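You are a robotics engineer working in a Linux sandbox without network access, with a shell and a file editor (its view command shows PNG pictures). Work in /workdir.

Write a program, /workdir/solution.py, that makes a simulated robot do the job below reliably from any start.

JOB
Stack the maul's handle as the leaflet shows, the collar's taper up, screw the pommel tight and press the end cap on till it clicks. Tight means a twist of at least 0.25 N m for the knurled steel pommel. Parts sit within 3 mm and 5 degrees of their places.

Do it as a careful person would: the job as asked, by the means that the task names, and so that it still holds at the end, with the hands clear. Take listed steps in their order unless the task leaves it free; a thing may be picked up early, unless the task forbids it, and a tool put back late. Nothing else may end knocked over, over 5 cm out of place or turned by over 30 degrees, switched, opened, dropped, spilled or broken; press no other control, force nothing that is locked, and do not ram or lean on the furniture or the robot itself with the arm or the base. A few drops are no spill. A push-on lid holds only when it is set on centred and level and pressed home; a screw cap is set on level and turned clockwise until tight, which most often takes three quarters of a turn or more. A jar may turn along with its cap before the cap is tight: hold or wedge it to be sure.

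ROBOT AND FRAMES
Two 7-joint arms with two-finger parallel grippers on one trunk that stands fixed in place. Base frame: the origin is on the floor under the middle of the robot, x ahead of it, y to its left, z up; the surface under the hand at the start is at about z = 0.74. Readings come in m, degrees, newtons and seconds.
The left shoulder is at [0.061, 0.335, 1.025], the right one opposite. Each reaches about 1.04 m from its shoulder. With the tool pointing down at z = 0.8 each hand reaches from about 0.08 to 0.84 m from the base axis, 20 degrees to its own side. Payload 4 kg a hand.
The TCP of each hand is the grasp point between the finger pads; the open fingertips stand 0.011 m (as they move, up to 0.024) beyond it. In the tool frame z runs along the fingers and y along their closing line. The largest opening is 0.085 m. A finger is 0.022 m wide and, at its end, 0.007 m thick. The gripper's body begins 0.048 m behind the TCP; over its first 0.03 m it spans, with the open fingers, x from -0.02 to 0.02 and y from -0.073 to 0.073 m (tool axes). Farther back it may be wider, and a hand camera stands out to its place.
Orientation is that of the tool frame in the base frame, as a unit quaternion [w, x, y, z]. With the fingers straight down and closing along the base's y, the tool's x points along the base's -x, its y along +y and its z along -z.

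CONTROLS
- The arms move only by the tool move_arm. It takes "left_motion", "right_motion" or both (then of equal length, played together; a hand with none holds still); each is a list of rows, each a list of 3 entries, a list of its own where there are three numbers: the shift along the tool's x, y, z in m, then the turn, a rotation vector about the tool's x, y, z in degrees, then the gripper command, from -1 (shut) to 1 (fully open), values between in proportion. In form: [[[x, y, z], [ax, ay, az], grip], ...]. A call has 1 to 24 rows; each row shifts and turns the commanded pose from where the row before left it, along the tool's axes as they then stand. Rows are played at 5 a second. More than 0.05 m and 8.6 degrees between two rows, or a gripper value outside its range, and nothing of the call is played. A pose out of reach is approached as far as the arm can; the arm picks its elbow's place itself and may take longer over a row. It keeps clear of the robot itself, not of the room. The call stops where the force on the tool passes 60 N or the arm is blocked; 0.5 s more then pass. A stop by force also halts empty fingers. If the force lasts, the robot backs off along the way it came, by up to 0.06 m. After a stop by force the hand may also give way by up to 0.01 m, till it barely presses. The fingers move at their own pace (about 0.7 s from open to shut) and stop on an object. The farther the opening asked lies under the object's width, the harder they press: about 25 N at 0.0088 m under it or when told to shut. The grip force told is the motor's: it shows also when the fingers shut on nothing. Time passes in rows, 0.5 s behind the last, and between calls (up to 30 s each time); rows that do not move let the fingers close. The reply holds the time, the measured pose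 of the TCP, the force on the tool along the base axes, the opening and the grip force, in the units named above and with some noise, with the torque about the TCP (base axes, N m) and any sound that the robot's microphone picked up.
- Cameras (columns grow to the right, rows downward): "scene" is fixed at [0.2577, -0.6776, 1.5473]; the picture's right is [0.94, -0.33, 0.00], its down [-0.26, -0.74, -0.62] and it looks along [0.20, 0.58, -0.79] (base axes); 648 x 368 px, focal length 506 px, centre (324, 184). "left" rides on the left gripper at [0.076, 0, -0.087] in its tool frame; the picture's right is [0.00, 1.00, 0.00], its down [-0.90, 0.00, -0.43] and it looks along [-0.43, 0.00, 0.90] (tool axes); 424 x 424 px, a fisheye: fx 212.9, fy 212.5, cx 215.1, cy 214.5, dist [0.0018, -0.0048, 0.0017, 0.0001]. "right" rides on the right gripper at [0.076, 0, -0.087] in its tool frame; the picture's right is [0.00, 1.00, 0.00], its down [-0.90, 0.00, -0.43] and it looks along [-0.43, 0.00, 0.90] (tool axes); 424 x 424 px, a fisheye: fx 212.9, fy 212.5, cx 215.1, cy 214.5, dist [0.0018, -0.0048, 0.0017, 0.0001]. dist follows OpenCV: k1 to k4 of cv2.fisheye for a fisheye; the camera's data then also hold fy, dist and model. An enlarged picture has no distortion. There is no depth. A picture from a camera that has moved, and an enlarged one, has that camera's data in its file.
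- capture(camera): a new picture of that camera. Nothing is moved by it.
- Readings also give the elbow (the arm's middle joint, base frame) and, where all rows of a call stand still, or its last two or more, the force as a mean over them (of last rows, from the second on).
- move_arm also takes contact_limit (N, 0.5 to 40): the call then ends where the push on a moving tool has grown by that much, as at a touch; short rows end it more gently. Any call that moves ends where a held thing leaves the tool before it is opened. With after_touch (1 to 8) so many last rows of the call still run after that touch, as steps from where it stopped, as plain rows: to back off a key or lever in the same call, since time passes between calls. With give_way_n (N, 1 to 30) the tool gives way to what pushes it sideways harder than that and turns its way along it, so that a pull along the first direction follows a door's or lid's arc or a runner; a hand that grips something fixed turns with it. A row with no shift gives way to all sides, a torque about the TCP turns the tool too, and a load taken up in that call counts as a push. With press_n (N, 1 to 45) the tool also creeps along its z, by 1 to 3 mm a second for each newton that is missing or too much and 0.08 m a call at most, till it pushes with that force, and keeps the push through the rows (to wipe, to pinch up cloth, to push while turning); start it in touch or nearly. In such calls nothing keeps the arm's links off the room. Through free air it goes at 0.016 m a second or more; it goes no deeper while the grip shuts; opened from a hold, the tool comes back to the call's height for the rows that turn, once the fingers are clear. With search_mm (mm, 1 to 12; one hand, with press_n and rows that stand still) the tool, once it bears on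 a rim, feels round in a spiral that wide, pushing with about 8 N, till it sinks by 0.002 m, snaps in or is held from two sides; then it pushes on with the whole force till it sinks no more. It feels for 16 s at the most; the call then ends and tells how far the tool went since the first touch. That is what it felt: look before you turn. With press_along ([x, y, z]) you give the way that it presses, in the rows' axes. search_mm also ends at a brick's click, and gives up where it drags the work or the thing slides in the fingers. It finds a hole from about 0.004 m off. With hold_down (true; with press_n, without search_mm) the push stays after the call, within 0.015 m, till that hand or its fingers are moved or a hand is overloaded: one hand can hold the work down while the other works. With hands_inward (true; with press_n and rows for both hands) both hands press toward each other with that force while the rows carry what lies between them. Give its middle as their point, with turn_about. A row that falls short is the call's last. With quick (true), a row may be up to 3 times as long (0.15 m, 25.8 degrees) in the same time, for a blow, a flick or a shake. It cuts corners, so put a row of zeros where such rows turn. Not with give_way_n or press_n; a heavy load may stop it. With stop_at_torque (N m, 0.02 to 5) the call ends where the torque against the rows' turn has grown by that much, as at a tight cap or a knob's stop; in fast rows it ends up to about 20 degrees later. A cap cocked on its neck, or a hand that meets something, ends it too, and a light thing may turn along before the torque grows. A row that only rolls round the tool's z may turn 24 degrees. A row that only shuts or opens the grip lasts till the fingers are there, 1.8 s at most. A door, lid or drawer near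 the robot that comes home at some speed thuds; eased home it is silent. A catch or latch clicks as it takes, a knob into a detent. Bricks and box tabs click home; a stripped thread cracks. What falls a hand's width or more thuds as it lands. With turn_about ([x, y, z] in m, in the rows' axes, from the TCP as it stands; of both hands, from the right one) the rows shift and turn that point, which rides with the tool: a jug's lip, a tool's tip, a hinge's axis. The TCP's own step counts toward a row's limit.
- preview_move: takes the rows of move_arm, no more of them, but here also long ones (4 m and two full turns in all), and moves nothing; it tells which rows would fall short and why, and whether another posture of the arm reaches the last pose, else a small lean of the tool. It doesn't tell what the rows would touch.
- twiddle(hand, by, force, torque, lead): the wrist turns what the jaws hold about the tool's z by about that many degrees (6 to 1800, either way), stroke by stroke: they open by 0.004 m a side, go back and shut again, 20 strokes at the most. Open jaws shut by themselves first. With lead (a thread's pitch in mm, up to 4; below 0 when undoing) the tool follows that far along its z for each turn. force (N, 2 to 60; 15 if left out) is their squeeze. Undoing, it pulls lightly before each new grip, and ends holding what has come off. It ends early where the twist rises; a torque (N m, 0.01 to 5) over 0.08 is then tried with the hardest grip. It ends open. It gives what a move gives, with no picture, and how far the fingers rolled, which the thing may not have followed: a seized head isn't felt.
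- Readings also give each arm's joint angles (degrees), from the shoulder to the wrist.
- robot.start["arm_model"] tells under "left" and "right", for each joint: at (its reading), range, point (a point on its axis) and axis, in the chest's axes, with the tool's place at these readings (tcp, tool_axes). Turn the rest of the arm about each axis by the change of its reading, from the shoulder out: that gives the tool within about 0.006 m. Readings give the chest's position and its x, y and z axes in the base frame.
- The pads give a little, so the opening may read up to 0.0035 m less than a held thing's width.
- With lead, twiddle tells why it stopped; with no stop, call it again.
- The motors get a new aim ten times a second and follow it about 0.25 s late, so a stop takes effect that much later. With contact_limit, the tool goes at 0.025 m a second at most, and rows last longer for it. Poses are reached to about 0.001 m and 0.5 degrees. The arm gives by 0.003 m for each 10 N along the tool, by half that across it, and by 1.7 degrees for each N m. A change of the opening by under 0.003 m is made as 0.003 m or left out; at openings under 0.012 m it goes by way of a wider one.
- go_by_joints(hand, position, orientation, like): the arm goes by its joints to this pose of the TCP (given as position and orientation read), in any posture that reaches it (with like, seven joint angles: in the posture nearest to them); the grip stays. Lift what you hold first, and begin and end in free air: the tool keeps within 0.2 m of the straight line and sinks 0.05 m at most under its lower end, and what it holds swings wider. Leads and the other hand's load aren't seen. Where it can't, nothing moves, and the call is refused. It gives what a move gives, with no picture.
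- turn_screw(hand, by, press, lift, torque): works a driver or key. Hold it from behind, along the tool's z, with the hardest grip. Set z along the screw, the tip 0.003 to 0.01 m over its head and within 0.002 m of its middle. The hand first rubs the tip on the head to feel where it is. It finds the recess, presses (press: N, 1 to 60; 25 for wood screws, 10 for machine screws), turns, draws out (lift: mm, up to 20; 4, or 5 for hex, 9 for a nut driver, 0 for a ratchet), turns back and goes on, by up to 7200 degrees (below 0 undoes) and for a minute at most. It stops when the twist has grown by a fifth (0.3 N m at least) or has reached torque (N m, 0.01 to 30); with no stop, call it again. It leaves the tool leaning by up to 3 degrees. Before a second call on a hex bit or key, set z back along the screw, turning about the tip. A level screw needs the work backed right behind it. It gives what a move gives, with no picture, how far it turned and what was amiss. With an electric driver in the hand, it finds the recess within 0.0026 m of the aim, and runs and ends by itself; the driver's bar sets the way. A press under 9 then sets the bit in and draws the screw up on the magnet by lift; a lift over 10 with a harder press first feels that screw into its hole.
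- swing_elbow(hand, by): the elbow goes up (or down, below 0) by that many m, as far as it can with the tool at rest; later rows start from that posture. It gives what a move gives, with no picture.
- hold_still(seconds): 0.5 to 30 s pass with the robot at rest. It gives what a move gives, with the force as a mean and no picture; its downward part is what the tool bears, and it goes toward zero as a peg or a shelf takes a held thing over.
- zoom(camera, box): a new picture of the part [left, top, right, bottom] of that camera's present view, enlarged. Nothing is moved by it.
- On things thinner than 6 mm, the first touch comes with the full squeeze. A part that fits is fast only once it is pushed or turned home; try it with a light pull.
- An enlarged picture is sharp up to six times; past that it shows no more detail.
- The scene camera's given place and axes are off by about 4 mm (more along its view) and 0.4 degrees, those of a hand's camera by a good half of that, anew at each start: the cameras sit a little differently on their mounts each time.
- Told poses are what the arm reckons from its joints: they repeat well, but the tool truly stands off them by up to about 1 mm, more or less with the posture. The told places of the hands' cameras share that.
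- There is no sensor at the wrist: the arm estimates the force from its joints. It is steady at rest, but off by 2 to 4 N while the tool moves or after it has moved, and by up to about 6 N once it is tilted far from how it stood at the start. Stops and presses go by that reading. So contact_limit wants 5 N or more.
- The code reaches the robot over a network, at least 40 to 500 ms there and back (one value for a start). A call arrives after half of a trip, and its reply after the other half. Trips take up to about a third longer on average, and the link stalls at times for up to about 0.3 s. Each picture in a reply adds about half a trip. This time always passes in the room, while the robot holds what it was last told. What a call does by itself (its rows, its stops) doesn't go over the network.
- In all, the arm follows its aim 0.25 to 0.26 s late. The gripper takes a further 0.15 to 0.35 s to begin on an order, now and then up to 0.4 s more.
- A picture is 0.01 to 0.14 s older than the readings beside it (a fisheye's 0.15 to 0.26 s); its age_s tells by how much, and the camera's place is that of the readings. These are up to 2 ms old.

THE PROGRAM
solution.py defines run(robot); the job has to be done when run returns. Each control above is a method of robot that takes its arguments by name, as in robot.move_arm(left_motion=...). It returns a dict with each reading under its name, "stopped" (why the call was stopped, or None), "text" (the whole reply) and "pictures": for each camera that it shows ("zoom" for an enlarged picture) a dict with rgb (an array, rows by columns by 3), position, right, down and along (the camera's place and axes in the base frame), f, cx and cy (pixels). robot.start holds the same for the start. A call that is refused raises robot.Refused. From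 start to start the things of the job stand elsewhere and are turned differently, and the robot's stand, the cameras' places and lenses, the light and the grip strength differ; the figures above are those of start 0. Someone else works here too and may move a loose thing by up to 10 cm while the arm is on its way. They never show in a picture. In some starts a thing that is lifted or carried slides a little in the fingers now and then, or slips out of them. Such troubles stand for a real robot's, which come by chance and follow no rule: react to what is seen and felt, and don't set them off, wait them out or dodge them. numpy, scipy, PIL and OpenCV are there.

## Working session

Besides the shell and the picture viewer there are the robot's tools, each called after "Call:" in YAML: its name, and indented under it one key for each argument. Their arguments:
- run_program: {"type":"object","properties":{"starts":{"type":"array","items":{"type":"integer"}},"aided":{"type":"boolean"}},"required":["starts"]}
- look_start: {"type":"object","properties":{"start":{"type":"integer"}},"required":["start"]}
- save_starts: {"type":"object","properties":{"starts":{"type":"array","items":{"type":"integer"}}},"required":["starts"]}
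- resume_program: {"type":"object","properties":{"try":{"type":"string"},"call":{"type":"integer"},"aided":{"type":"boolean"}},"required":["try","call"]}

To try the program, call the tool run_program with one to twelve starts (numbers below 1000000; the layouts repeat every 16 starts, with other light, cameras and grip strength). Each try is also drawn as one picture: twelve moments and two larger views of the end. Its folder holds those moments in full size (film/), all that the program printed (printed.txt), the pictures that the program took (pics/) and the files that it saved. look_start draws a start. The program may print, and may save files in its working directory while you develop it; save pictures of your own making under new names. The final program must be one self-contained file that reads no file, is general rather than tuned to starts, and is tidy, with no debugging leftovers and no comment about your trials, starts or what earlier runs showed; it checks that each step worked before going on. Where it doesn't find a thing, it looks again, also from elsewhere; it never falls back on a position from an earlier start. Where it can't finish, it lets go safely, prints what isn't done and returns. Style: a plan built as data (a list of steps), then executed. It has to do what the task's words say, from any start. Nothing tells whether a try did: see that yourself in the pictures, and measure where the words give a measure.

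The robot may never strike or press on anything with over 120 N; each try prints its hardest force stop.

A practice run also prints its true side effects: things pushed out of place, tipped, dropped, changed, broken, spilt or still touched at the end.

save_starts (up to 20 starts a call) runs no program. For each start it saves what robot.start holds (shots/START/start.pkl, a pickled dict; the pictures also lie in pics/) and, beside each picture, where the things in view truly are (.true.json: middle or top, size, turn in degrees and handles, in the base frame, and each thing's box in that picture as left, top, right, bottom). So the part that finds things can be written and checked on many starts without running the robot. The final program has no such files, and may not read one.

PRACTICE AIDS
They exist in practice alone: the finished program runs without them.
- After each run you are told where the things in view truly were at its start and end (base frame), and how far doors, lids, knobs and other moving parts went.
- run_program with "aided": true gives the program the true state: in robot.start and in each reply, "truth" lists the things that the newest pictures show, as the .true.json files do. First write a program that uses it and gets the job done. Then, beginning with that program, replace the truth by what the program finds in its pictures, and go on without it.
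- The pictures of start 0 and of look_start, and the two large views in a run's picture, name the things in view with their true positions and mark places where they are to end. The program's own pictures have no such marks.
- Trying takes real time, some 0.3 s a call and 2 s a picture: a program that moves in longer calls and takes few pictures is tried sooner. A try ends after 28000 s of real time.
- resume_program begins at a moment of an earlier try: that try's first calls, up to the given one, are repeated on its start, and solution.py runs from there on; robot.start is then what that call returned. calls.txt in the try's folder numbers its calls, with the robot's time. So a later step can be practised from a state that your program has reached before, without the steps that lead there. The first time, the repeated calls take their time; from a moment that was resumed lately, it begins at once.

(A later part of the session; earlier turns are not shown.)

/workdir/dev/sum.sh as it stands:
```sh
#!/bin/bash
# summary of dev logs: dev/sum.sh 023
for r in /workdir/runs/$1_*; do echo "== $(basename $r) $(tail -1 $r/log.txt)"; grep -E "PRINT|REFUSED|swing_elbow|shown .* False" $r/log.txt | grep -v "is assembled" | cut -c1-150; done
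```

Call:
run_program:
  starts: [64,65,66,67,68,69,70,71]
  aided: true

```text
start 64: the program ran to its end; ended at 717 s after 358 calls; force stops 0; side effects: none; picture: runs/047_start64/film.png
truly, at the start (base frame, m): maul head middle [0.428, -0.022, 0.851], turned 64.0 degrees; brass collar middle [0.429, -0.369, 0.76], turned -45.0 degrees; black leather washer middle [0.622, 0.133, 0.758], turned -175.0 degrees; red leather washer middle [0.393, -0.14, 0.758], turned 50.0 degrees; brass shim middle [0.485, -0.286, 0.763], turned -88.0 degrees; orange leather washer middle [0.626, 0.045, 0.759], turned -133.0 degrees; cream leather washer middle [0.489, -0.225, 0.759], turned -2.0 degrees; orange leather washer middle [0.624, -0.336, 0.759], turned 98.0 degrees; cream leather washer middle [0.428, 0.185, 0.759], turned -107.0 degrees; brass shim middle [0.475, 0.084, 0.763], turned -88.0 degrees; red leather washer middle [0.362, 0.067, 0.758], turned 116.0 degrees; black leather washer middle [0.598, -0.072, 0.758], turned -1.0 degrees; knurled steel pommel middle [0.507, 0.016, 0.76], turned -67.0 degrees; brass end cap middle [0.475, -0.095, 0.76], turned 115.0 degrees; maul board middle [0.509, -0.055, 0.753], turned -88.0 degrees; maul leaflet middle [0.813, -0.154, 0.873], turned -88.0 degrees
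truly, at the end (base frame, m): maul head middle [0.428, -0.022, 0.851], turned 64.0 degrees; brass collar middle [0.428, -0.022, 0.832], turned -50.0 degrees; black leather washer middle [0.428, -0.022, 0.92], turned -177.0 degrees; red leather washer middle [0.428, -0.023, 0.911], turned 48.0 degrees; brass shim middle [0.428, -0.023, 0.905], turned -90.0 degrees; orange leather washer middle [0.428, -0.022, 0.865], turned -135.0 degrees; cream leather washer middle [0.428, -0.022, 0.898], turned 14.0 degrees; orange leather washer middle [0.428, -0.022, 0.887], turned 104.0 degrees; cream leather washer middle [0.428, -0.022, 0.876], turned -105.0 degrees; brass shim middle [0.428, -0.023, 0.858], turned -90.0 degrees; red leather washer middle [0.428, -0.023, 0.852], turned 120.0 degrees; black leather washer middle [0.427, -0.023, 0.843], turned 1.0 degrees; knurled steel pommel middle [0.428, -0.022, 0.931], turned -134.0 degrees; brass end cap middle [0.428, -0.022, 0.946], turned 115.0 degrees; yellow duster middle [0.662, 0.459, 0.763], its own corners [[0.771, 0.485, 0.742], [0.677, 0.469, 0.74], [0.585, 0.368, 0.741], [0.682, 0.488, 0.802]], 20% lying open
set the pommel on: the fingers missed the pommel
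The maul is assembled.

start 65: the program ran to its end; ended at 762 s after 367 calls; force stops 0; side effects: none; picture: runs/047_start65/film.png
truly, at the start (base frame, m): maul head middle [0.399, -0.207, 0.851], turned -13.0 degrees; brass collar middle [0.61, -0.376, 0.76], turned -70.0 degrees; black leather washer middle [0.689, 0.187, 0.744], turned 97.0 degrees; red leather washer middle [0.44, -0.065, 0.758], turned 170.0 degrees; brass shim middle [0.485, -0.322, 0.763], turned -88.0 degrees; orange leather washer middle [0.675, -0.125, 0.759], turned -110.0 degrees; cream leather washer middle [0.508, -0.185, 0.759], turned 90.0 degrees; orange leather washer middle [0.407, -0.33, 0.759], turned -76.0 degrees; cream leather washer middle [0.441, 0.136, 0.759], turned 17.0 degrees; brass shim middle [0.475, 0.047, 0.763], turned -88.0 degrees; red leather washer middle [0.379, 0.121, 0.758], turned -29.0 degrees; black leather washer middle [0.611, -0.267, 0.758], turned -151.0 degrees; knurled steel pommel middle [0.366, 0.036, 0.76], turned 94.0 degrees; brass end cap middle [0.37, -0.09, 0.76], turned -28.0 degrees; maul board middle [0.509, -0.092, 0.753], turned -88.0 degrees
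truly, at the end (base frame, m): maul head middle [0.399, -0.206, 0.851], turned -14.0 degrees; brass collar middle [0.399, -0.206, 0.832], turned -72.0 degrees; black leather washer middle [0.399, -0.206, 0.92], turned 93.0 degrees; red leather washer middle [0.399, -0.207, 0.852], turned 168.0 degrees; brass shim middle [0.399, -0.206, 0.858], turned -91.0 degrees; orange leather washer middle [0.399, -0.207, 0.887], turned -115.0 degrees; cream leather washer middle [0.399, -0.206, 0.876], turned 91.0 degrees; orange leather washer middle [0.399, -0.207, 0.865], turned -74.0 degrees; cream leather washer middle [0.399, -0.207, 0.898], turned 17.0 degrees; brass shim middle [0.399, -0.206, 0.905], turned -92.0 degrees; red leather washer middle [0.399, -0.206, 0.911], turned -27.0 degrees; black leather washer middle [0.399, -0.206, 0.843], turned -132.0 degrees; knurled steel pommel middle [0.399, -0.206, 0.931], turned 48.0 degrees; brass end cap middle [0.399, -0.206, 0.946], turned -29.0 degrees; yellow duster middle [0.662, 0.459, 0.763], its own corners [[0.771, 0.485, 0.742], [0.677, 0.469, 0.74], [0.585, 0.368, 0.741], [0.682, 0.488, 0.802]], 20% lying open
The maul is assembled.

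start 66: the program ran to its end; ended at 684 s after 365 calls; force stops 0; side effects: none; picture: runs/047_start66/film.png
truly, at the start (base frame, m): maul head middle [0.297, -0.147, 0.851], turned -142.0 degrees; brass collar middle [0.538, -0.333, 0.76], turned -70.0 degrees; black leather washer middle [0.553, 0.244, 0.758], turned 171.0 degrees; red leather washer middle [0.268, -0.054, 0.758], turned 65.0 degrees; brass shim middle [0.375, -0.265, 0.763], turned -90.0 degrees; orange leather washer middle [0.537, 0.102, 0.759], turned -105.0 degrees; cream leather washer middle [0.44, -0.14, 0.759], turned -170.0 degrees; orange leather washer middle [0.26, -0.294, 0.759], turned 178.0 degrees; cream leather washer middle [0.425, 0.23, 0.759], turned 65.0 degrees; brass shim middle [0.375, 0.105, 0.763], turned -90.0 degrees; red leather washer middle [0.4, 0.05, 0.758], turned 150.0 degrees; black leather washer middle [0.588, -0.056, 0.751], turned -82.0 degrees; knurled steel pommel middle [0.431, 0.144, 0.76], turned -142.0 degrees; brass end cap middle [0.354, 0.041, 0.76], turned 18.0 degrees; maul board middle [0.405, -0.035, 0.753], turned -90.0 degrees; maul leaflet middle [0.747, 0.064, 0.873], turned -93.0 degrees
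truly, at the end (base frame, m): maul head middle [0.296, -0.147, 0.851], turned -143.0 degrees; brass collar middle [0.296, -0.147, 0.832], turned -58.0 degrees; black leather washer middle [0.296, -0.147, 0.92], turned 165.0 degrees; red leather washer middle [0.296, -0.147, 0.852], turned 71.0 degrees; brass shim middle [0.296, -0.147, 0.858], turned -86.0 degrees; orange leather washer middle [0.296, -0.147, 0.887], turned -106.0 degrees; cream leather washer middle [0.296, -0.147, 0.876], turned -170.0 degrees; orange leather washer middle [0.296, -0.147, 0.865], turned -179.0 degrees; cream leather washer middle [0.296, -0.146, 0.898], turned 63.0 degrees; brass shim middle [0.296, -0.147, 0.905], turned -92.0 degrees; red leather washer middle [0.296, -0.147, 0.911], turned 148.0 degrees; black leather washer middle [0.296, -0.147, 0.843], turned -79.0 degrees; knurled steel pommel middle [0.296, -0.147, 0.931], turned 173.0 degrees; brass end cap middle [0.296, -0.147, 0.946], turned 16.0 degrees; yellow duster middle [0.562, 0.509, 0.763], its own corners [[0.671, 0.535, 0.742], [0.577, 0.518, 0.74], [0.485, 0.418, 0.741], [0.583, 0.538, 0.802]], 20% lying open
stack part 1 (collar): the fingers missed the collar
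The maul is assembled.

start 67: the program ran to its end; ended at 652 s after 372 calls; force stops 0; side effects: none; picture: runs/047_start67/film.png
truly, at the start (base frame, m): maul head middle [0.343, 0.147, 0.851], turned -179.0 degrees; brass collar middle [0.296, -0.246, 0.76], turned -172.0 degrees; black leather washer middle [0.599, 0.265, 0.758], turned -36.0 degrees; red leather washer middle [0.491, -0.039, 0.758], turned -151.0 degrees; brass shim middle [0.427, -0.251, 0.763], turned -89.0 degrees; orange leather washer middle [0.627, -0.034, 0.756], turned 96.0 degrees; cream leather washer middle [0.314, -0.148, 0.759], turned 11.0 degrees; orange leather washer middle [0.421, -0.349, 0.759], turned 67.0 degrees; cream leather washer middle [0.451, 0.29, 0.759], turned -115.0 degrees; brass shim middle [0.417, 0.119, 0.763], turned -89.0 degrees; red leather washer middle [0.497, 0.034, 0.758], turned -118.0 degrees; black leather washer middle [0.554, -0.03, 0.758], turned -156.0 degrees; knurled steel pommel middle [0.351, 0.035, 0.76], turned -27.0 degrees; brass end cap middle [0.463, -0.09, 0.76], turned 137.0 degrees; maul board middle [0.451, -0.02, 0.753], turned -89.0 degrees; maul leaflet middle [0.804, 0.051, 0.873], turned -79.0 degrees
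truly, at the end (base frame, m): maul head middle [0.344, 0.148, 0.851], turned -180.0 degrees; brass collar middle [0.344, 0.149, 0.832], turned -175.0 degrees; black leather washer middle [0.344, 0.148, 0.92], turned -32.0 degrees; red leather washer middle [0.343, 0.148, 0.911], turned -154.0 degrees; brass shim middle [0.344, 0.148, 0.905], turned -89.0 degrees; orange leather washer middle [0.343, 0.149, 0.865], turned 89.0 degrees; cream leather washer middle [0.344, 0.148, 0.898], turned 10.0 degrees; orange leather washer middle [0.344, 0.148, 0.887], turned 66.0 degrees; cream leather washer middle [0.344, 0.148, 0.876], turned -113.0 degrees; brass shim middle [0.344, 0.149, 0.858], turned -91.0 degrees; red leather washer middle [0.343, 0.148, 0.852], turned -123.0 degrees; black leather washer middle [0.344, 0.148, 0.843], turned -155.0 degrees; knurled steel pommel middle [0.344, 0.148, 0.931], turned -95.0 degrees; brass end cap middle [0.344, 0.148, 0.946], turned 154.0 degrees; yellow duster middle [0.612, 0.559, 0.763], its own corners [[0.721, 0.585, 0.742], [0.627, 0.569, 0.74], [0.535, 0.468, 0.741], [0.632, 0.588, 0.802]], 20% lying open
The maul is assembled.

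start 68: the program ran to its end; ended at 714 s after 386 calls; force stops 0; side effects: none; picture: runs/047_start68/film.png
truly, at the start (base frame, m): maul head middle [0.257, 0.223, 0.851], turned 45.0 degrees; brass collar middle [0.492, -0.213, 0.76], turned 56.0 degrees; black leather washer middle [0.544, 0.25, 0.758], turned 143.0 degrees; red leather washer middle [0.227, -0.005, 0.758], turned 163.0 degrees; brass shim middle [0.362, -0.167, 0.763], turned -90.0 degrees; orange leather washer middle [0.504, 0.046, 0.759], turned -128.0 degrees; cream leather washer middle [0.288, -0.024, 0.759], turned 1.0 degrees; orange leather washer middle [0.519, -0.132, 0.759], turned 16.0 degrees; cream leather washer middle [0.361, 0.376, 0.759], turned -166.0 degrees; brass shim middle [0.365, 0.203, 0.763], turned -90.0 degrees; red leather washer middle [0.439, 0.063, 0.758], turned 54.0 degrees; black leather washer middle [0.571, 0.077, 0.753], turned -92.0 degrees; knurled steel pommel middle [0.33, 0.152, 0.76], turned 178.0 degrees; brass end cap middle [0.303, 0.071, 0.76], turned -179.0 degrees; maul board middle [0.394, 0.063, 0.753], turned -90.0 degrees; yellow duster middle [0.562, 0.609, 0.763], its own corners [[0.671, 0.635, 0.742], [0.577, 0.619, 0.74], [0.485, 0.518, 0.741], [0.582, 0.638, 0.802]], 20% lying open
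truly, at the end (base frame, m): maul head middle [0.255, 0.222, 0.851], turned 46.0 degrees; brass collar middle [0.255, 0.222, 0.832], turned 58.0 degrees; black leather washer middle [0.255, 0.222, 0.843], turned 150.0 degrees; red leather washer middle [0.255, 0.222, 0.852], turned 165.0 degrees; brass shim middle [0.255, 0.222, 0.905], turned -89.0 degrees; orange leather washer middle [0.255, 0.221, 0.865], turned -131.0 degrees; cream leather washer middle [0.255, 0.221, 0.898], turned 2.0 degrees; orange leather washer middle [0.255, 0.222, 0.887], turned 15.0 degrees; cream leather washer middle [0.255, 0.222, 0.876], turned -165.0 degrees; brass shim middle [0.255, 0.221, 0.858], turned -94.0 degrees; red leather washer middle [0.255, 0.222, 0.911], turned 55.0 degrees; black leather washer middle [0.255, 0.221, 0.92], turned -101.0 degrees; knurled steel pommel middle [0.255, 0.222, 0.931], turned 136.0 degrees; brass end cap middle [0.255, 0.222, 0.946], turned -179.0 degrees; yellow duster middle [0.562, 0.609, 0.763], its own corners [[0.671, 0.635, 0.742], [0.577, 0.619, 0.74], [0.485, 0.518, 0.741], [0.582, 0.638, 0.802]], 20% lying open
stack part 1 (collar): the fingers missed the collar
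The maul is assembled.

start 69: the program ran to its end; ended at 733 s after 382 calls; force stops 0; side effects: none; picture: runs/047_start69/film.png
truly, at the start (base frame, m): maul head middle [0.516, -0.108, 0.851], turned -70.0 degrees; brass collar middle [0.658, -0.241, 0.76], turned -121.0 degrees; black leather washer middle [0.719, 0.233, 0.758], turned 81.0 degrees; red leather washer middle [0.548, 0.054, 0.758], turned -37.0 degrees; brass shim middle [0.525, -0.265, 0.763], turned -90.0 degrees; orange leather washer middle [0.731, 0.034, 0.756], turned 18.0 degrees; cream leather washer middle [0.391, -0.163, 0.759], turned -161.0 degrees; orange leather washer middle [0.608, -0.351, 0.759], turned 134.0 degrees; cream leather washer middle [0.527, 0.254, 0.759], turned 113.0 degrees; brass shim middle [0.525, 0.105, 0.763], turned -90.0 degrees; red leather washer middle [0.38, -0.052, 0.755], turned 58.0 degrees; black leather washer middle [0.609, -0.035, 0.758], turned 55.0 degrees; knurled steel pommel middle [0.644, 0.287, 0.76], turned -120.0 degrees; brass end cap middle [0.43, 0.031, 0.76], turned -109.0 degrees; maul board middle [0.555, -0.035, 0.753], turned -90.0 degrees
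truly, at the end (base frame, m): maul head middle [0.515, -0.108, 0.851], turned -71.0 degrees; brass collar middle [0.515, -0.108, 0.832], turned -119.0 degrees; black leather washer middle [0.514, -0.108, 0.92], turned 82.0 degrees; red leather washer middle [0.514, -0.107, 0.911], turned -41.0 degrees; brass shim middle [0.515, -0.108, 0.858], turned -95.0 degrees; orange leather washer middle [0.515, -0.107, 0.865], turned 18.0 degrees; cream leather washer middle [0.515, -0.107, 0.876], turned -164.0 degrees; orange leather washer middle [0.515, -0.108, 0.887], turned 136.0 degrees; cream leather washer middle [0.515, -0.107, 0.898], turned 108.0 degrees; brass shim middle [0.515, -0.108, 0.905], turned -87.0 degrees; red leather washer middle [0.514, -0.108, 0.852], turned 37.0 degrees; black leather washer middle [0.515, -0.108, 0.843], turned 53.0 degrees; knurled steel pommel middle [0.515, -0.108, 0.931], turned 143.0 degrees; brass end cap middle [0.515, -0.108, 0.946], turned -111.0 degrees
The maul is assembled.

start 70: the program ran to its end; ended at 687 s after 367 calls; force stops 0; side effects: none; picture: runs/047_start70/film.png
truly, at the start (base frame, m): maul head middle [0.284, -0.054, 0.851], turned -101.0 degrees; brass collar middle [0.544, -0.181, 0.76], turned 174.0 degrees; black leather washer middle [0.62, 0.398, 0.758], turned 33.0 degrees; red leather washer middle [0.37, -0.026, 0.758], turned 8.0 degrees; brass shim middle [0.421, -0.138, 0.763], turned -91.0 degrees; orange leather washer middle [0.509, 0.029, 0.759], turned -10.0 degrees; cream leather washer middle [0.502, 0.088, 0.759], turned 147.0 degrees; orange leather washer middle [0.467, -0.235, 0.759], turned 2.0 degrees; cream leather washer middle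 [0.408, 0.344, 0.759], turned 88.0 degrees; brass shim middle [0.429, 0.232, 0.763], turned -91.0 degrees; red leather washer middle [0.466, 0.178, 0.758], turned 35.0 degrees; black leather washer middle [0.611, -0.163, 0.758], turned -97.0 degrees; knurled steel pommel middle [0.337, 0.355, 0.76], turned -115.0 degrees; brass end cap middle [0.407, 0.094, 0.76], turned 180.0 degrees; maul board middle [0.456, 0.092, 0.753], turned -91.0 degrees
truly, at the end (base frame, m): maul head middle [0.311, -0.074, 0.851], turned -101.0 degrees; brass collar middle [0.311, -0.074, 0.832], turned 179.0 degrees; black leather washer middle [0.311, -0.074, 0.92], turned 30.0 degrees; red leather washer middle [0.311, -0.074, 0.852], turned 7.0 degrees; brass shim middle [0.311, -0.074, 0.858], turned -95.0 degrees; orange leather washer middle [0.311, -0.074, 0.887], turned -11.0 degrees; cream leather washer middle [0.311, -0.074, 0.876], turned 147.0 degrees; orange leather washer middle [0.311, -0.074, 0.865], turned -3.0 degrees; cream leather washer middle [0.311, -0.074, 0.898], turned 91.0 degrees; brass shim middle [0.311, -0.074, 0.905], turned -102.0 degrees; red leather washer middle [0.311, -0.074, 0.911], turned 39.0 degrees; black leather washer middle [0.311, -0.074, 0.843], turned -91.0 degrees; knurled steel pommel middle [0.311, -0.074, 0.931], turned -173.0 degrees; brass end cap middle [0.311, -0.074, 0.946], turned 179.0 degrees; yellow duster middle [0.612, 0.609, 0.763], its own corners [[0.721, 0.635, 0.742], [0.627, 0.619, 0.74], [0.535, 0.518, 0.741], [0.632, 0.638, 0.802]], 20% lying open
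stack part 11 (black): the black is not where it was
The maul is assembled.

start 71: the program ran to its end; ended at 717 s after 349 calls; force stops 0; side effects: none; picture: runs/047_start71/film.png
truly, at the start (base frame, m): maul head middle [0.541, 0.027, 0.851], turned 81.0 degrees; brass collar middle [0.445, -0.305, 0.76], turned 119.0 degrees; black leather washer middle [0.617, 0.163, 0.758], turned 164.0 degrees; red leather washer middle [0.438, -0.115, 0.758], turned 36.0 degrees; brass shim middle [0.465, -0.243, 0.763], turned -91.0 degrees; orange leather washer middle [0.614, 0.03, 0.759], turned 162.0 degrees; cream leather washer middle [0.466, 0.022, 0.759], turned -38.0 degrees; orange leather washer middle [0.572, -0.256, 0.759], turned 24.0 degrees; cream leather washer middle [0.412, 0.203, 0.759], turned -148.0 degrees; brass shim middle [0.474, 0.127, 0.763], turned -91.0 degrees; red leather washer middle [0.55, 0.249, 0.758], turned -160.0 degrees; black leather washer middle [0.651, -0.04, 0.758], turned 161.0 degrees; knurled steel pommel middle [0.38, -0.067, 0.76], turned -178.0 degrees; brass end cap middle [0.523, -0.174, 0.76], turned -139.0 degrees; maul board middle [0.501, -0.014, 0.753], turned -91.0 degrees
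truly, at the end (base frame, m): maul head middle [0.539, 0.026, 0.851], turned 81.0 degrees; brass collar middle [0.539, 0.026, 0.832], turned 122.0 degrees; black leather washer middle [0.539, 0.027, 0.92], turned 164.0 degrees; red leather washer middle [0.539, 0.026, 0.852], turned 32.0 degrees; brass shim middle [0.539, 0.027, 0.905], turned -92.0 degrees; orange leather washer middle [0.539, 0.026, 0.865], turned 162.0 degrees; cream leather washer middle [0.539, 0.027, 0.876], turned -31.0 degrees; orange leather washer middle [0.539, 0.026, 0.887], turned 24.0 degrees; cream leather washer middle [0.539, 0.027, 0.898], turned -148.0 degrees; brass shim middle [0.539, 0.026, 0.858], turned -88.0 degrees; red leather washer middle [0.539, 0.027, 0.911], turned -169.0 degrees; black leather washer middle [0.539, 0.027, 0.843], turned 161.0 degrees; knurled steel pommel middle [0.539, 0.026, 0.931], turned 138.0 degrees; brass end cap middle [0.539, 0.026, 0.946], turned -140.0 degrees; yellow duster middle [0.662, 0.509, 0.763], its own corners [[0.771, 0.535, 0.742], [0.677, 0.519, 0.74], [0.585, 0.418, 0.741], [0.682, 0.538, 0.802]], 20% lying open
The maul is assembled.
```

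```bash
cd /workdir && dev/sum.sh 047 | cut -c1-140; for s in 64 66 68 70; do echo == $s; grep -B12 -A8 -E "missed|not where" runs/047_start$s/log.txt | grep -E "choose|inspected|missed|not where| odd " | sed 's/np.float64//' | cut -c1-150; done; echo; grep -h "lowered" runs/047*/log.txt | awk '{ if ($4-$3>3.5) print }' | head; grep -h "move_arm.*force" runs/047*/log.txt | cut -c1-160 | head -20
```

```text
== 047_start64  717.2 elbows (-0.4662, 0.369) board [508.0, -54.0] cpu 26.728118615 pics 90
 440.7 PRINT set the pommel on: the fingers missed the pommel
== 047_start65  762.2 elbows (-0.5082, 0.3441) board [510.0, -92.0] cpu 25.672767347 pics 92
== 047_start66  683.5 elbows (-0.393, 0.344) board [404.0, -36.0] cpu 29.353441556 pics 92
 107.8 PRINT stack part 1 (collar): the fingers missed the collar
== 047_start67  651.8 elbows (-0.386, 0.4031) board [450.0, -22.0] cpu 27.624473403 pics 88
== 047_start68  714.1 elbows (-0.3451, 0.465) board [392.0, 64.0] cpu 28.569005504 pics 91
 105.1 PRINT stack part 1 (collar): the fingers missed the collar
 289.0 REFUSED go_by_joints it found no way there; nothing moved
 289.0 REFUSED go_by_joints it found no way there; nothing moved
 289.0 REFUSED go_by_joints it found no way there; nothing moved
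 290.9 REFUSED go_by_joints it found no way there; nothing moved
 290.9 REFUSED go_by_joints it found no way there; nothing moved
 290.9 REFUSED go_by_joints it found no way there; nothing moved
 292.6 REFUSED go_by_joints it found no way there; nothing moved
 292.6 REFUSED go_by_joints it found no way there; nothing moved
 292.6 REFUSED go_by_joints it found no way there; nothing moved
 294.3 REFUSED go_by_joints it found no way there; nothing moved
 294.3 REFUSED go_by_joints it found no way there; nothing moved
 294.3 REFUSED go_by_joints it found no way there; nothing moved
 296.2 REFUSED go_by_joints it found no way there; nothing moved
 296.2 REFUSED go_by_joints it found no way there; nothing moved
 296.2 REFUSED go_by_joints it found no way there; nothing moved
== 047_start69  733.3 elbows (-0.3799, 0.3471) board [556.0, -34.0] cpu 30.315593138 pics 90
== 047_start70  687.1 elbows (-0.3438, 0.3439) board [456.0, 90.0] cpu 26.378301857 pics 92
 392.5 PRINT stack part 11 (black): the black is not where it was
== 047_start71  716.5 elbows (-0.423, 0.3451) board [500.0, -14.0] cpu 24.117367123 pics 87
== 64
 422.1   choose pommel [506.8, 16.4, 760.9] left 169 0.0 True
 427.1   #75 odd ['pommel'] ('pommel', 0, 0.73, (1.38)) [507.0, 16.0] true knurled steel pommel err [0.6, -0.0, 0.5] tilt 0
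 427.1   inspected ('pommel', 0, 0.73, 'true knurled steel pommel err [0.5, 0.0, 0.5] tilt 0')
 440.7 PRINT set the pommel on: the fingers missed the pommel
 440.7   choose pommel [564.4, 7.0, 760.7] left 147 0.0 True
 447.4   #79 odd ['pommel'] ('pommel', 0, 0.82, (1.61)) [564.0, 7.0] true knurled steel pommel err [0.1, 0.7, 1.1] tilt 0
 447.4   inspected ('pommel', 0, 0.82, 'true knurled steel pommel err [-0.1, 0.8, 0.6] tilt 0')
== 66
  84.3   choose collar [537.7, -333.4, 760.8] right 145 0.0 True
  92.4   #32 odd ['collar'] ('collar', 0, 0.83, (1.9)) [538.0, -333.0] true brass collar err [-0.5, 1.1, 1.2] tilt 0
  92.4   inspected ('collar', 0, 0.83, 'true brass collar err [-0.7, 1.2, 0.7] tilt 0')
 107.8 PRINT stack part 1 (collar): the fingers missed the collar
 107.8   choose collar [487.4, -285.2, 760.9] right 197 0.0 True
 113.5   #35 odd ['collar'] ('collar', 1, 0.81, (1.85)) [487.0, -285.0] true brass collar err [-0.7, 0.7, 0.6] tilt 0
 113.5   inspected ('collar', 0, 0.81, 'true brass collar err [-0.7, 0.7, 0.6] tilt 0')
== 68
  89.3   choose collar [492.0, -213.1, 760.7] right 241 0.0 True
  93.8   #31 odd ['collar'] ('collar', 1, 0.79, (1.79)) [492.0, -213.0] true brass collar err [1.1, 0.3, 0.5] tilt 0
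  93.8   inspected ('collar', 1, 0.79, 'true brass collar err [1.1, 0.4, 0.6] tilt 0')
 105.1 PRINT stack part 1 (collar): the fingers missed the collar
 105.1   choose collar [397.7, -244.7, 760.7] right 195 0.0 True
 110.6   #34 odd ['collar'] ('collar', 1, 0.78, (1.74)) [398.0, -245.0] true brass collar err [0.5, -0.6, 0.9] tilt 0
 110.6   inspected ('collar', 1, 0.78, 'true brass collar err [0.5, -0.6, 0.9] tilt 0')
== 70
 379.3   choose black [620.4, 398.1, 758.4] left 221 0.0 True
 384.8   #74 odd ['black'] None [620.0, 398.0] true black err [49.4, -12.9, 0.4] tilt 0
 384.8   inspected None
 392.5 PRINT stack part 11 (black): the black is not where it was
 392.5   choose black [571.2, 412.2, 758.3] left 134 0.0 True
 397.7   #77 odd ['black'] ('black', 3, 0.72, (1.38)) [571.0, 412.0] true black err [1.2, -0.2, 1.8] tilt 0
 397.7   inspected ('black', 1, 0.73, 'true black err [0.8, 0.3, 0.6] tilt 0')

 708.5   lowered 930.5 939.4 [-2.5, -3.6, 15.5]
 753.9   lowered 930.5 937.5 [-4.0, 0.0, 10.2]
 677.6   lowered 930.5 939.2 [-0.8, 1.2, 0.9]
 638.2   lowered 940.5 945.5 [-0.2, 0.9, 0.8]
 645.0   lowered 930.5 938.5 [-2.8, 0.5, 18.6]
 708.5   lowered 930.5 938.6 [-0.4, 1.5, -0.4]
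 433.4   lowered 931.0 940.5 [-1.4, 3.5, 3.8]
 725.1   lowered 930.5 938.6 [-2.0, -0.7, 12.9]
 679.5   lowered 930.5 938.6 [-1.2, -2.7, 17.2]
 707.3   lowered 930.5 939.2 [-2.6, -1.1, 14.6]
 384.6    move_arm right stopped in row 3 (right hand): the force on the tool changed by as muc  z 0.9273 F [1.4, -0.9, -1.5] o 0.032
 674.7    move_arm right stopped in row 11 (right hand): the force on the tool changed by as mu snap z 0.9637 F [-0.8, 1.2, 0.9] o 0.0177
 636.4    move_arm left stopped in row 6 (left hand): the force on the tool changed by as much  z 0.9722 F [-0.2, 0.9, 0.8] o 0.0167
 705.7    move_arm left stopped in row 10 (left hand): the force on the tool changed by as muc snap z 0.9646 F [-0.4, 1.5, -0.4] o 0.0181
 431.7    move_arm left stopped in row 5 (left hand): the force on the tool changed by as much  z 0.9651 F [-1.4, 3.5, 3.8] o 0.0321
 459.6    move_arm left stopped in row 8 (left hand): the force on the tool changed by as much  z 0.9541 F [0.0, 0.2, 0.8] o 0.0368
```

```bash
cd /workdir && awk '$1>262 && $1<345' runs/047_start68/log.txt | grep -v "REFUSED\| id \| odd \| maul " | cut -c1-210; echo; grep -B3 -A4 -E "^ *(384.6|431.7|459.6|636.4) +move_arm" runs/047*/log.txt | cut -c6-170
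```

```text
 263.5   lined [-0.7, -0.7, 19.1] 0.8 miss [0.0, 0.1]
 265.4   lowered 931.0 931.5 [-0.3, 1.2, -0.6]
 268.2   lowered 878.3 878.1 [0.0, 0.4, -0.1]
 271.6   #57 shown cream True 0.64 0.0 [0.7, 0.3] true cream err [-1.2, 0.2, 0.5] tilt 0
 271.6 STEP stack part 7 (orange)
 271.6   choose orange [517.1, -131.7, 759.4] left 69 0.0 True
 271.6   posture left [-123.5, -61.2, -143.1, 52.1, -33.0, 75.3, 83.6] elbow [0.2511, 0.012, 1.224] at [0.5167, -0.1316, 0.8312] pick/fly/move/glide 
 277.8   inspected ('orange', 0, 0.77, 'true orange err [-1.2, -0.4, 0.6] tilt 0')
 277.8   posture left [-123.4, -63.7, -143.3, 53.3, -34.4, 72.0, 84.5] elbow [0.254, 0.0041, 1.2078] at [0.5177, -0.1323, 0.7973] w/pick/move/glide 
 279.5   posture left [-122.9, -63.6, -142.9, 53.8, -34.4, 71.4, 83.9] elbow [0.2521, 0.0028, 1.2091] at [0.5177, -0.1332, 0.7972] w/pick/move/glide 
 280.4   posture left [-123.3, -63.7, -143.3, 53.5, -34.5, 71.8, 84.6] elbow [0.254, 0.004, 1.208] at [0.5176, -0.1327, 0.7963] w/pick/move/glide 
 281.2   posture left [-123.3, -65.0, -143.4, 54.1, -35.2, 70.2, 85.1] elbow [0.2561, 0.0007, 1.1988] at [0.5181, -0.1322, 0.7787] fetch/w/pick/feel 
 282.7   posture left [-123.3, -65.0, -143.4, 54.1, -35.2, 70.1, 85.1] elbow [0.2561, 0.0007, 1.1988] at [0.5182, -0.1322, 0.7792] fetch/w/pick/work_fingers 
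 284.5   posture left [-123.1, -62.6, -142.2, 53.2, -34.7, 73.5, 84.7] elbow [0.2511, 0.0061, 1.2149] at [0.5167, -0.1312, 0.8119] w/pick/move/glide 
 286.1   picked orange 0.0336 [0.3, 0.0, 19.6]
 286.1   posture left [-128.5, -49.2, -141.7, 27.3, -29.7, 108.0, 76.7] elbow [0.2471, 0.069, 1.2971] at [0.4912, -0.1048, 1.0815] line_up/fly/unwind/glide 
 289.0   posture left [-126.3, -39.7, -136.9, 48.3, -26.4, 99.5, 88.3] elbow [0.208, 0.101, 1.346] at [0.4921, -0.0235, 1.0848] line_up/fly/unwind/glide 
 290.9   posture left [-126.3, -27.5, -135.3, 68.6, -19.1, 91.1, 98.0] elbow [0.164, 0.1609, 1.396] at [0.4688, 0.0842, 1.09] line_up/fly/unwind/glide 
 292.6   posture left [-128.9, -17.8, -131.4, 81.4, -13.4, 86.8, 107.6] elbow [0.1311, 0.216, 1.424] at [0.4435, 0.1917, 1.0954] line_up/fly/unwind/glide 
 294.3   posture left [-136.1, -11.0, -127.4, 88.2, -9.0, 85.2, 119.7] elbow [0.111, 0.2591, 1.437] at [0.4206, 0.3006, 1.0994] line_up/fly/unwind/glide 
 296.2   posture left [-113.7, 10.9, -144.7, 119.5, 6.7, 69.4, 76.9] elbow [0.0142, 0.3918, 1.4391] at [0.2558, 0.2227, 1.0199] line_up/fly/move/glide 
 299.0   posture left [-112.3, 7.5, -140.5, 125.7, 5.5, 60.1, 79.5] elbow [0.0248, 0.3708, 1.4419] at [0.2561, 0.2233, 0.9774] w/line_up/move/glide 
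 300.4   posture left [-112.2, 7.4, -140.7, 125.6, 5.5, 60.1, 79.4] elbow [0.0259, 0.3701, 1.4429] at [0.2563, 0.2222, 0.9777] w/line_up/move/glide 
 301.3   posture left [-112.1, 7.0, -140.9, 125.4, 5.7, 60.4, 78.9] elbow [0.0269, 0.3681, 1.4431] at [0.2563, 0.2221, 0.9777] w/line_up/move/glide 
 302.2   lined [-0.4, 0.2, 20.2] 1.5 miss [0.0, -0.4]
 302.2   posture left [-111.6, 4.7, -138.6, 128.2, 4.4, 55.6, 81.2] elbow [0.033, 0.3518, 1.4439] at [0.2568, 0.2226, 0.9569] ease_on/w/lower_to/feel 
 304.0   lowered 931.0 931.2 [1.3, 1.7, -0.4]
 304.0   posture left [-111.9, -2.4, -134.3, 134.0, -1.7, 44.5, 89.6] elbow [0.0529, 0.304, 1.445] at [0.2569, 0.2224, 0.9105] thread_on/w/lower_to/feel 
 306.5   lowered 884.5 884.8 [-1.3, 1.8, -0.9]
 306.5   posture left [-111.9, -2.4, -134.3, 134.0, -1.8, 44.4, 89.6] elbow [0.0531, 0.3031, 1.4451] at [0.2569, 0.2224, 0.9104] stack/put_on/let_go/work_fingers 
 308.1   posture left [-112.9, 13.3, -147.2, 109.9, 7.7, 81.5, 74.6] elbow [0.0081, 0.4099, 1.435] at [0.2564, 0.2234, 1.0798] above_maul/fly/unwind/glide 
 309.8    go_by_joints left None  z 1.1003 F [-0.4, 0.5, -0.2] o 0.0456 [-1.5, 7.0, -7.1, 89.1, 1.0, 84.0, 54.3] 
 320.1   #61 shown orange True 0.64 0.1 [0.4, 0.1] true orange err [-1.3, 0.7, 0.5] tilt 0
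 320.1 STEP stack part 8 (cream)
 320.1   choose cream [287.1, -23.7, 759.7] left 122 0.0 True
 324.2   inspected ('cream', 0, 0.83, 'true cream err [-0.7, 0.2, 0.8] tilt 0')
 331.8   picked cream 0.034 [-0.7, 0.0, 18.6]
 339.9   lined [-0.9, -0.2, 20.1] 0.7 miss [0.6, -0.2]
 341.8   lowered 931.0 931.8 [-0.3, 1.2, 0.5]
 344.0   lowered 895.5 895.2 [-1.5, 1.6, -0.3]

047_start65/log.txt- 378.4   #68 maul 0.57 tilt 0.2 [400.9, -207.8, 850.7] true maul head err [1.9, -0.8, -0.3] tilt 0
047_start65/log.txt- 382.6   lined [0.2, 0.6, 19.0] 0.6 miss [-0.7, 0.3]
047_start65/log.txt- 384.6   lowered 931.0 931.2 [0.5, -0.7, -4.6]
047_start65/log.txt: 384.6    move_arm right stopped in row 3 (right hand): the force on the tool changed by as muc  z 0.9273 F [1.4, -0.9, -1.5] o 0.032
047_start65/log.txt- 386.8   lowered 906.5 906.8 [1.4, -0.9, -1.5]
047_start65/log.txt- 386.8   #69 maul 0.61 tilt 0.2 [400.9, -207.6, 850.8] true maul head err [1.9, -0.6, -0.2] tilt 0
047_start65/log.txt- 390.6   #70 maul 0.62 tilt 0.2 [400.7, -207.6, 850.8] true maul head err [1.7, -0.6, -0.2] tilt 0
047_start65/log.txt- 390.6   #70 shown shim True 0.63 0.0 [-0.1, 0.4] true brass shim err [1.7, -0.6, 0.5] tilt 0

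047_start67/log.txt- 635.1   #85 maul 0.51 tilt 0.0 [344.5, 147.7, 850.5] true maul head err [0.5, -1.3, -0.5] tilt 0
047_start67/log.txt- 635.1   #85 maul 0.51 tilt 0.0 [344.5, 147.7, 850.5] true maul head err [0.5, -1.3, -0.5] tilt 0
047_start67/log.txt- 636.4   lined [1.1, -0.3, 20.2] 0.6 miss [-0.1, 0.0]
047_start67/log.txt: 636.4    move_arm left stopped in row 6 (left hand): the force on the tool changed by as much  z 0.9722 F [-0.2, 0.9, 0.8] o 0.0167
047_start67/log.txt- 638.2   lowered 940.5 945.5 [-0.2, 0.9, 0.8]
047_start67/log.txt- 642.4   lowered 940.5 940.2 [-1.5, -0.9, 0.1]
047_start67/log.txt- 642.4    move_arm left None snap z 0.9652 F [-2.8, 0.5, 18.6] o 0.0167
047_start67/log.txt- 645.0   lowered 930.5 938.5 [-2.8, 0.5, 18.6]

047_start69/log.txt- 428.1   #72 maul 0.61 tilt 0.1 [515.7, -107.5, 850.5] true maul head err [-0.3, 0.5, -0.5] tilt 0
047_start69/log.txt- 428.1   #72 maul 0.61 tilt 0.1 [515.7, -107.5, 850.5] true maul head err [-0.3, 0.5, -0.5] tilt 0
047_start69/log.txt- 431.7   lined [0.3, -0.3, 20.1] 3.3 miss [-0.2, -0.1]
047_start69/log.txt: 431.7    move_arm left stopped in row 5 (left hand): the force on the tool changed by as much  z 0.9651 F [-1.4, 3.5, 3.8] o 0.0321
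047_start69/log.txt- 433.4   lowered 931.0 940.5 [-1.4, 3.5, 3.8]
047_start69/log.txt- 438.1   lowered 931.0 930.6 [1.1, -0.2, 1.9]
047_start69/log.txt- 439.7   lowered 909.5 909.1 [-0.4, -1.2, 2.3]
047_start69/log.txt- 439.7   #73 maul 0.58 tilt 0.5 [515.0, -107.4, 850.8] true maul head err [-0.0, -0.4, -0.2] tilt 0

047_start71/log.txt- 455.8   #77 maul 0.56 tilt 0.0 [540.8, 26.4, 850.8] true maul head err [-0.2, 0.4, -0.2] tilt 0
047_start71/log.txt- 455.8   #77 maul 0.56 tilt 0.0 [540.8, 26.4, 850.8] true maul head err [-0.2, 0.4, -0.2] tilt 0
047_start71/log.txt- 459.6   lined [0.3, 0.0, 17.3] 0.4 miss [1.0, 0.3]
047_start71/log.txt: 459.6    move_arm left stopped in row 8 (left hand): the force on the tool changed by as much  z 0.9541 F [0.0, 0.2, 0.8] o 0.0368
047_start71/log.txt- 462.3   lowered 929.7 930.3 [0.0, 0.2, 0.8]
047_start71/log.txt- 462.3   #78 maul 0.57 tilt 0.2 [540.5, 26.7, 850.7] true maul head err [-0.5, -0.3, -0.3] tilt 0
047_start71/log.txt- 465.9   #79 maul 0.61 tilt 0.1 [540.2, 26.4, 850.7] true maul head err [0.2, 0.4, -0.3] tilt 0
047_start71/log.txt- 465.9   #79 shown pommel True 0.82 0.0 [0.5, -0.4] true knurled steel pommel err [0.2, 0.4, 1.2] tilt 0
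```

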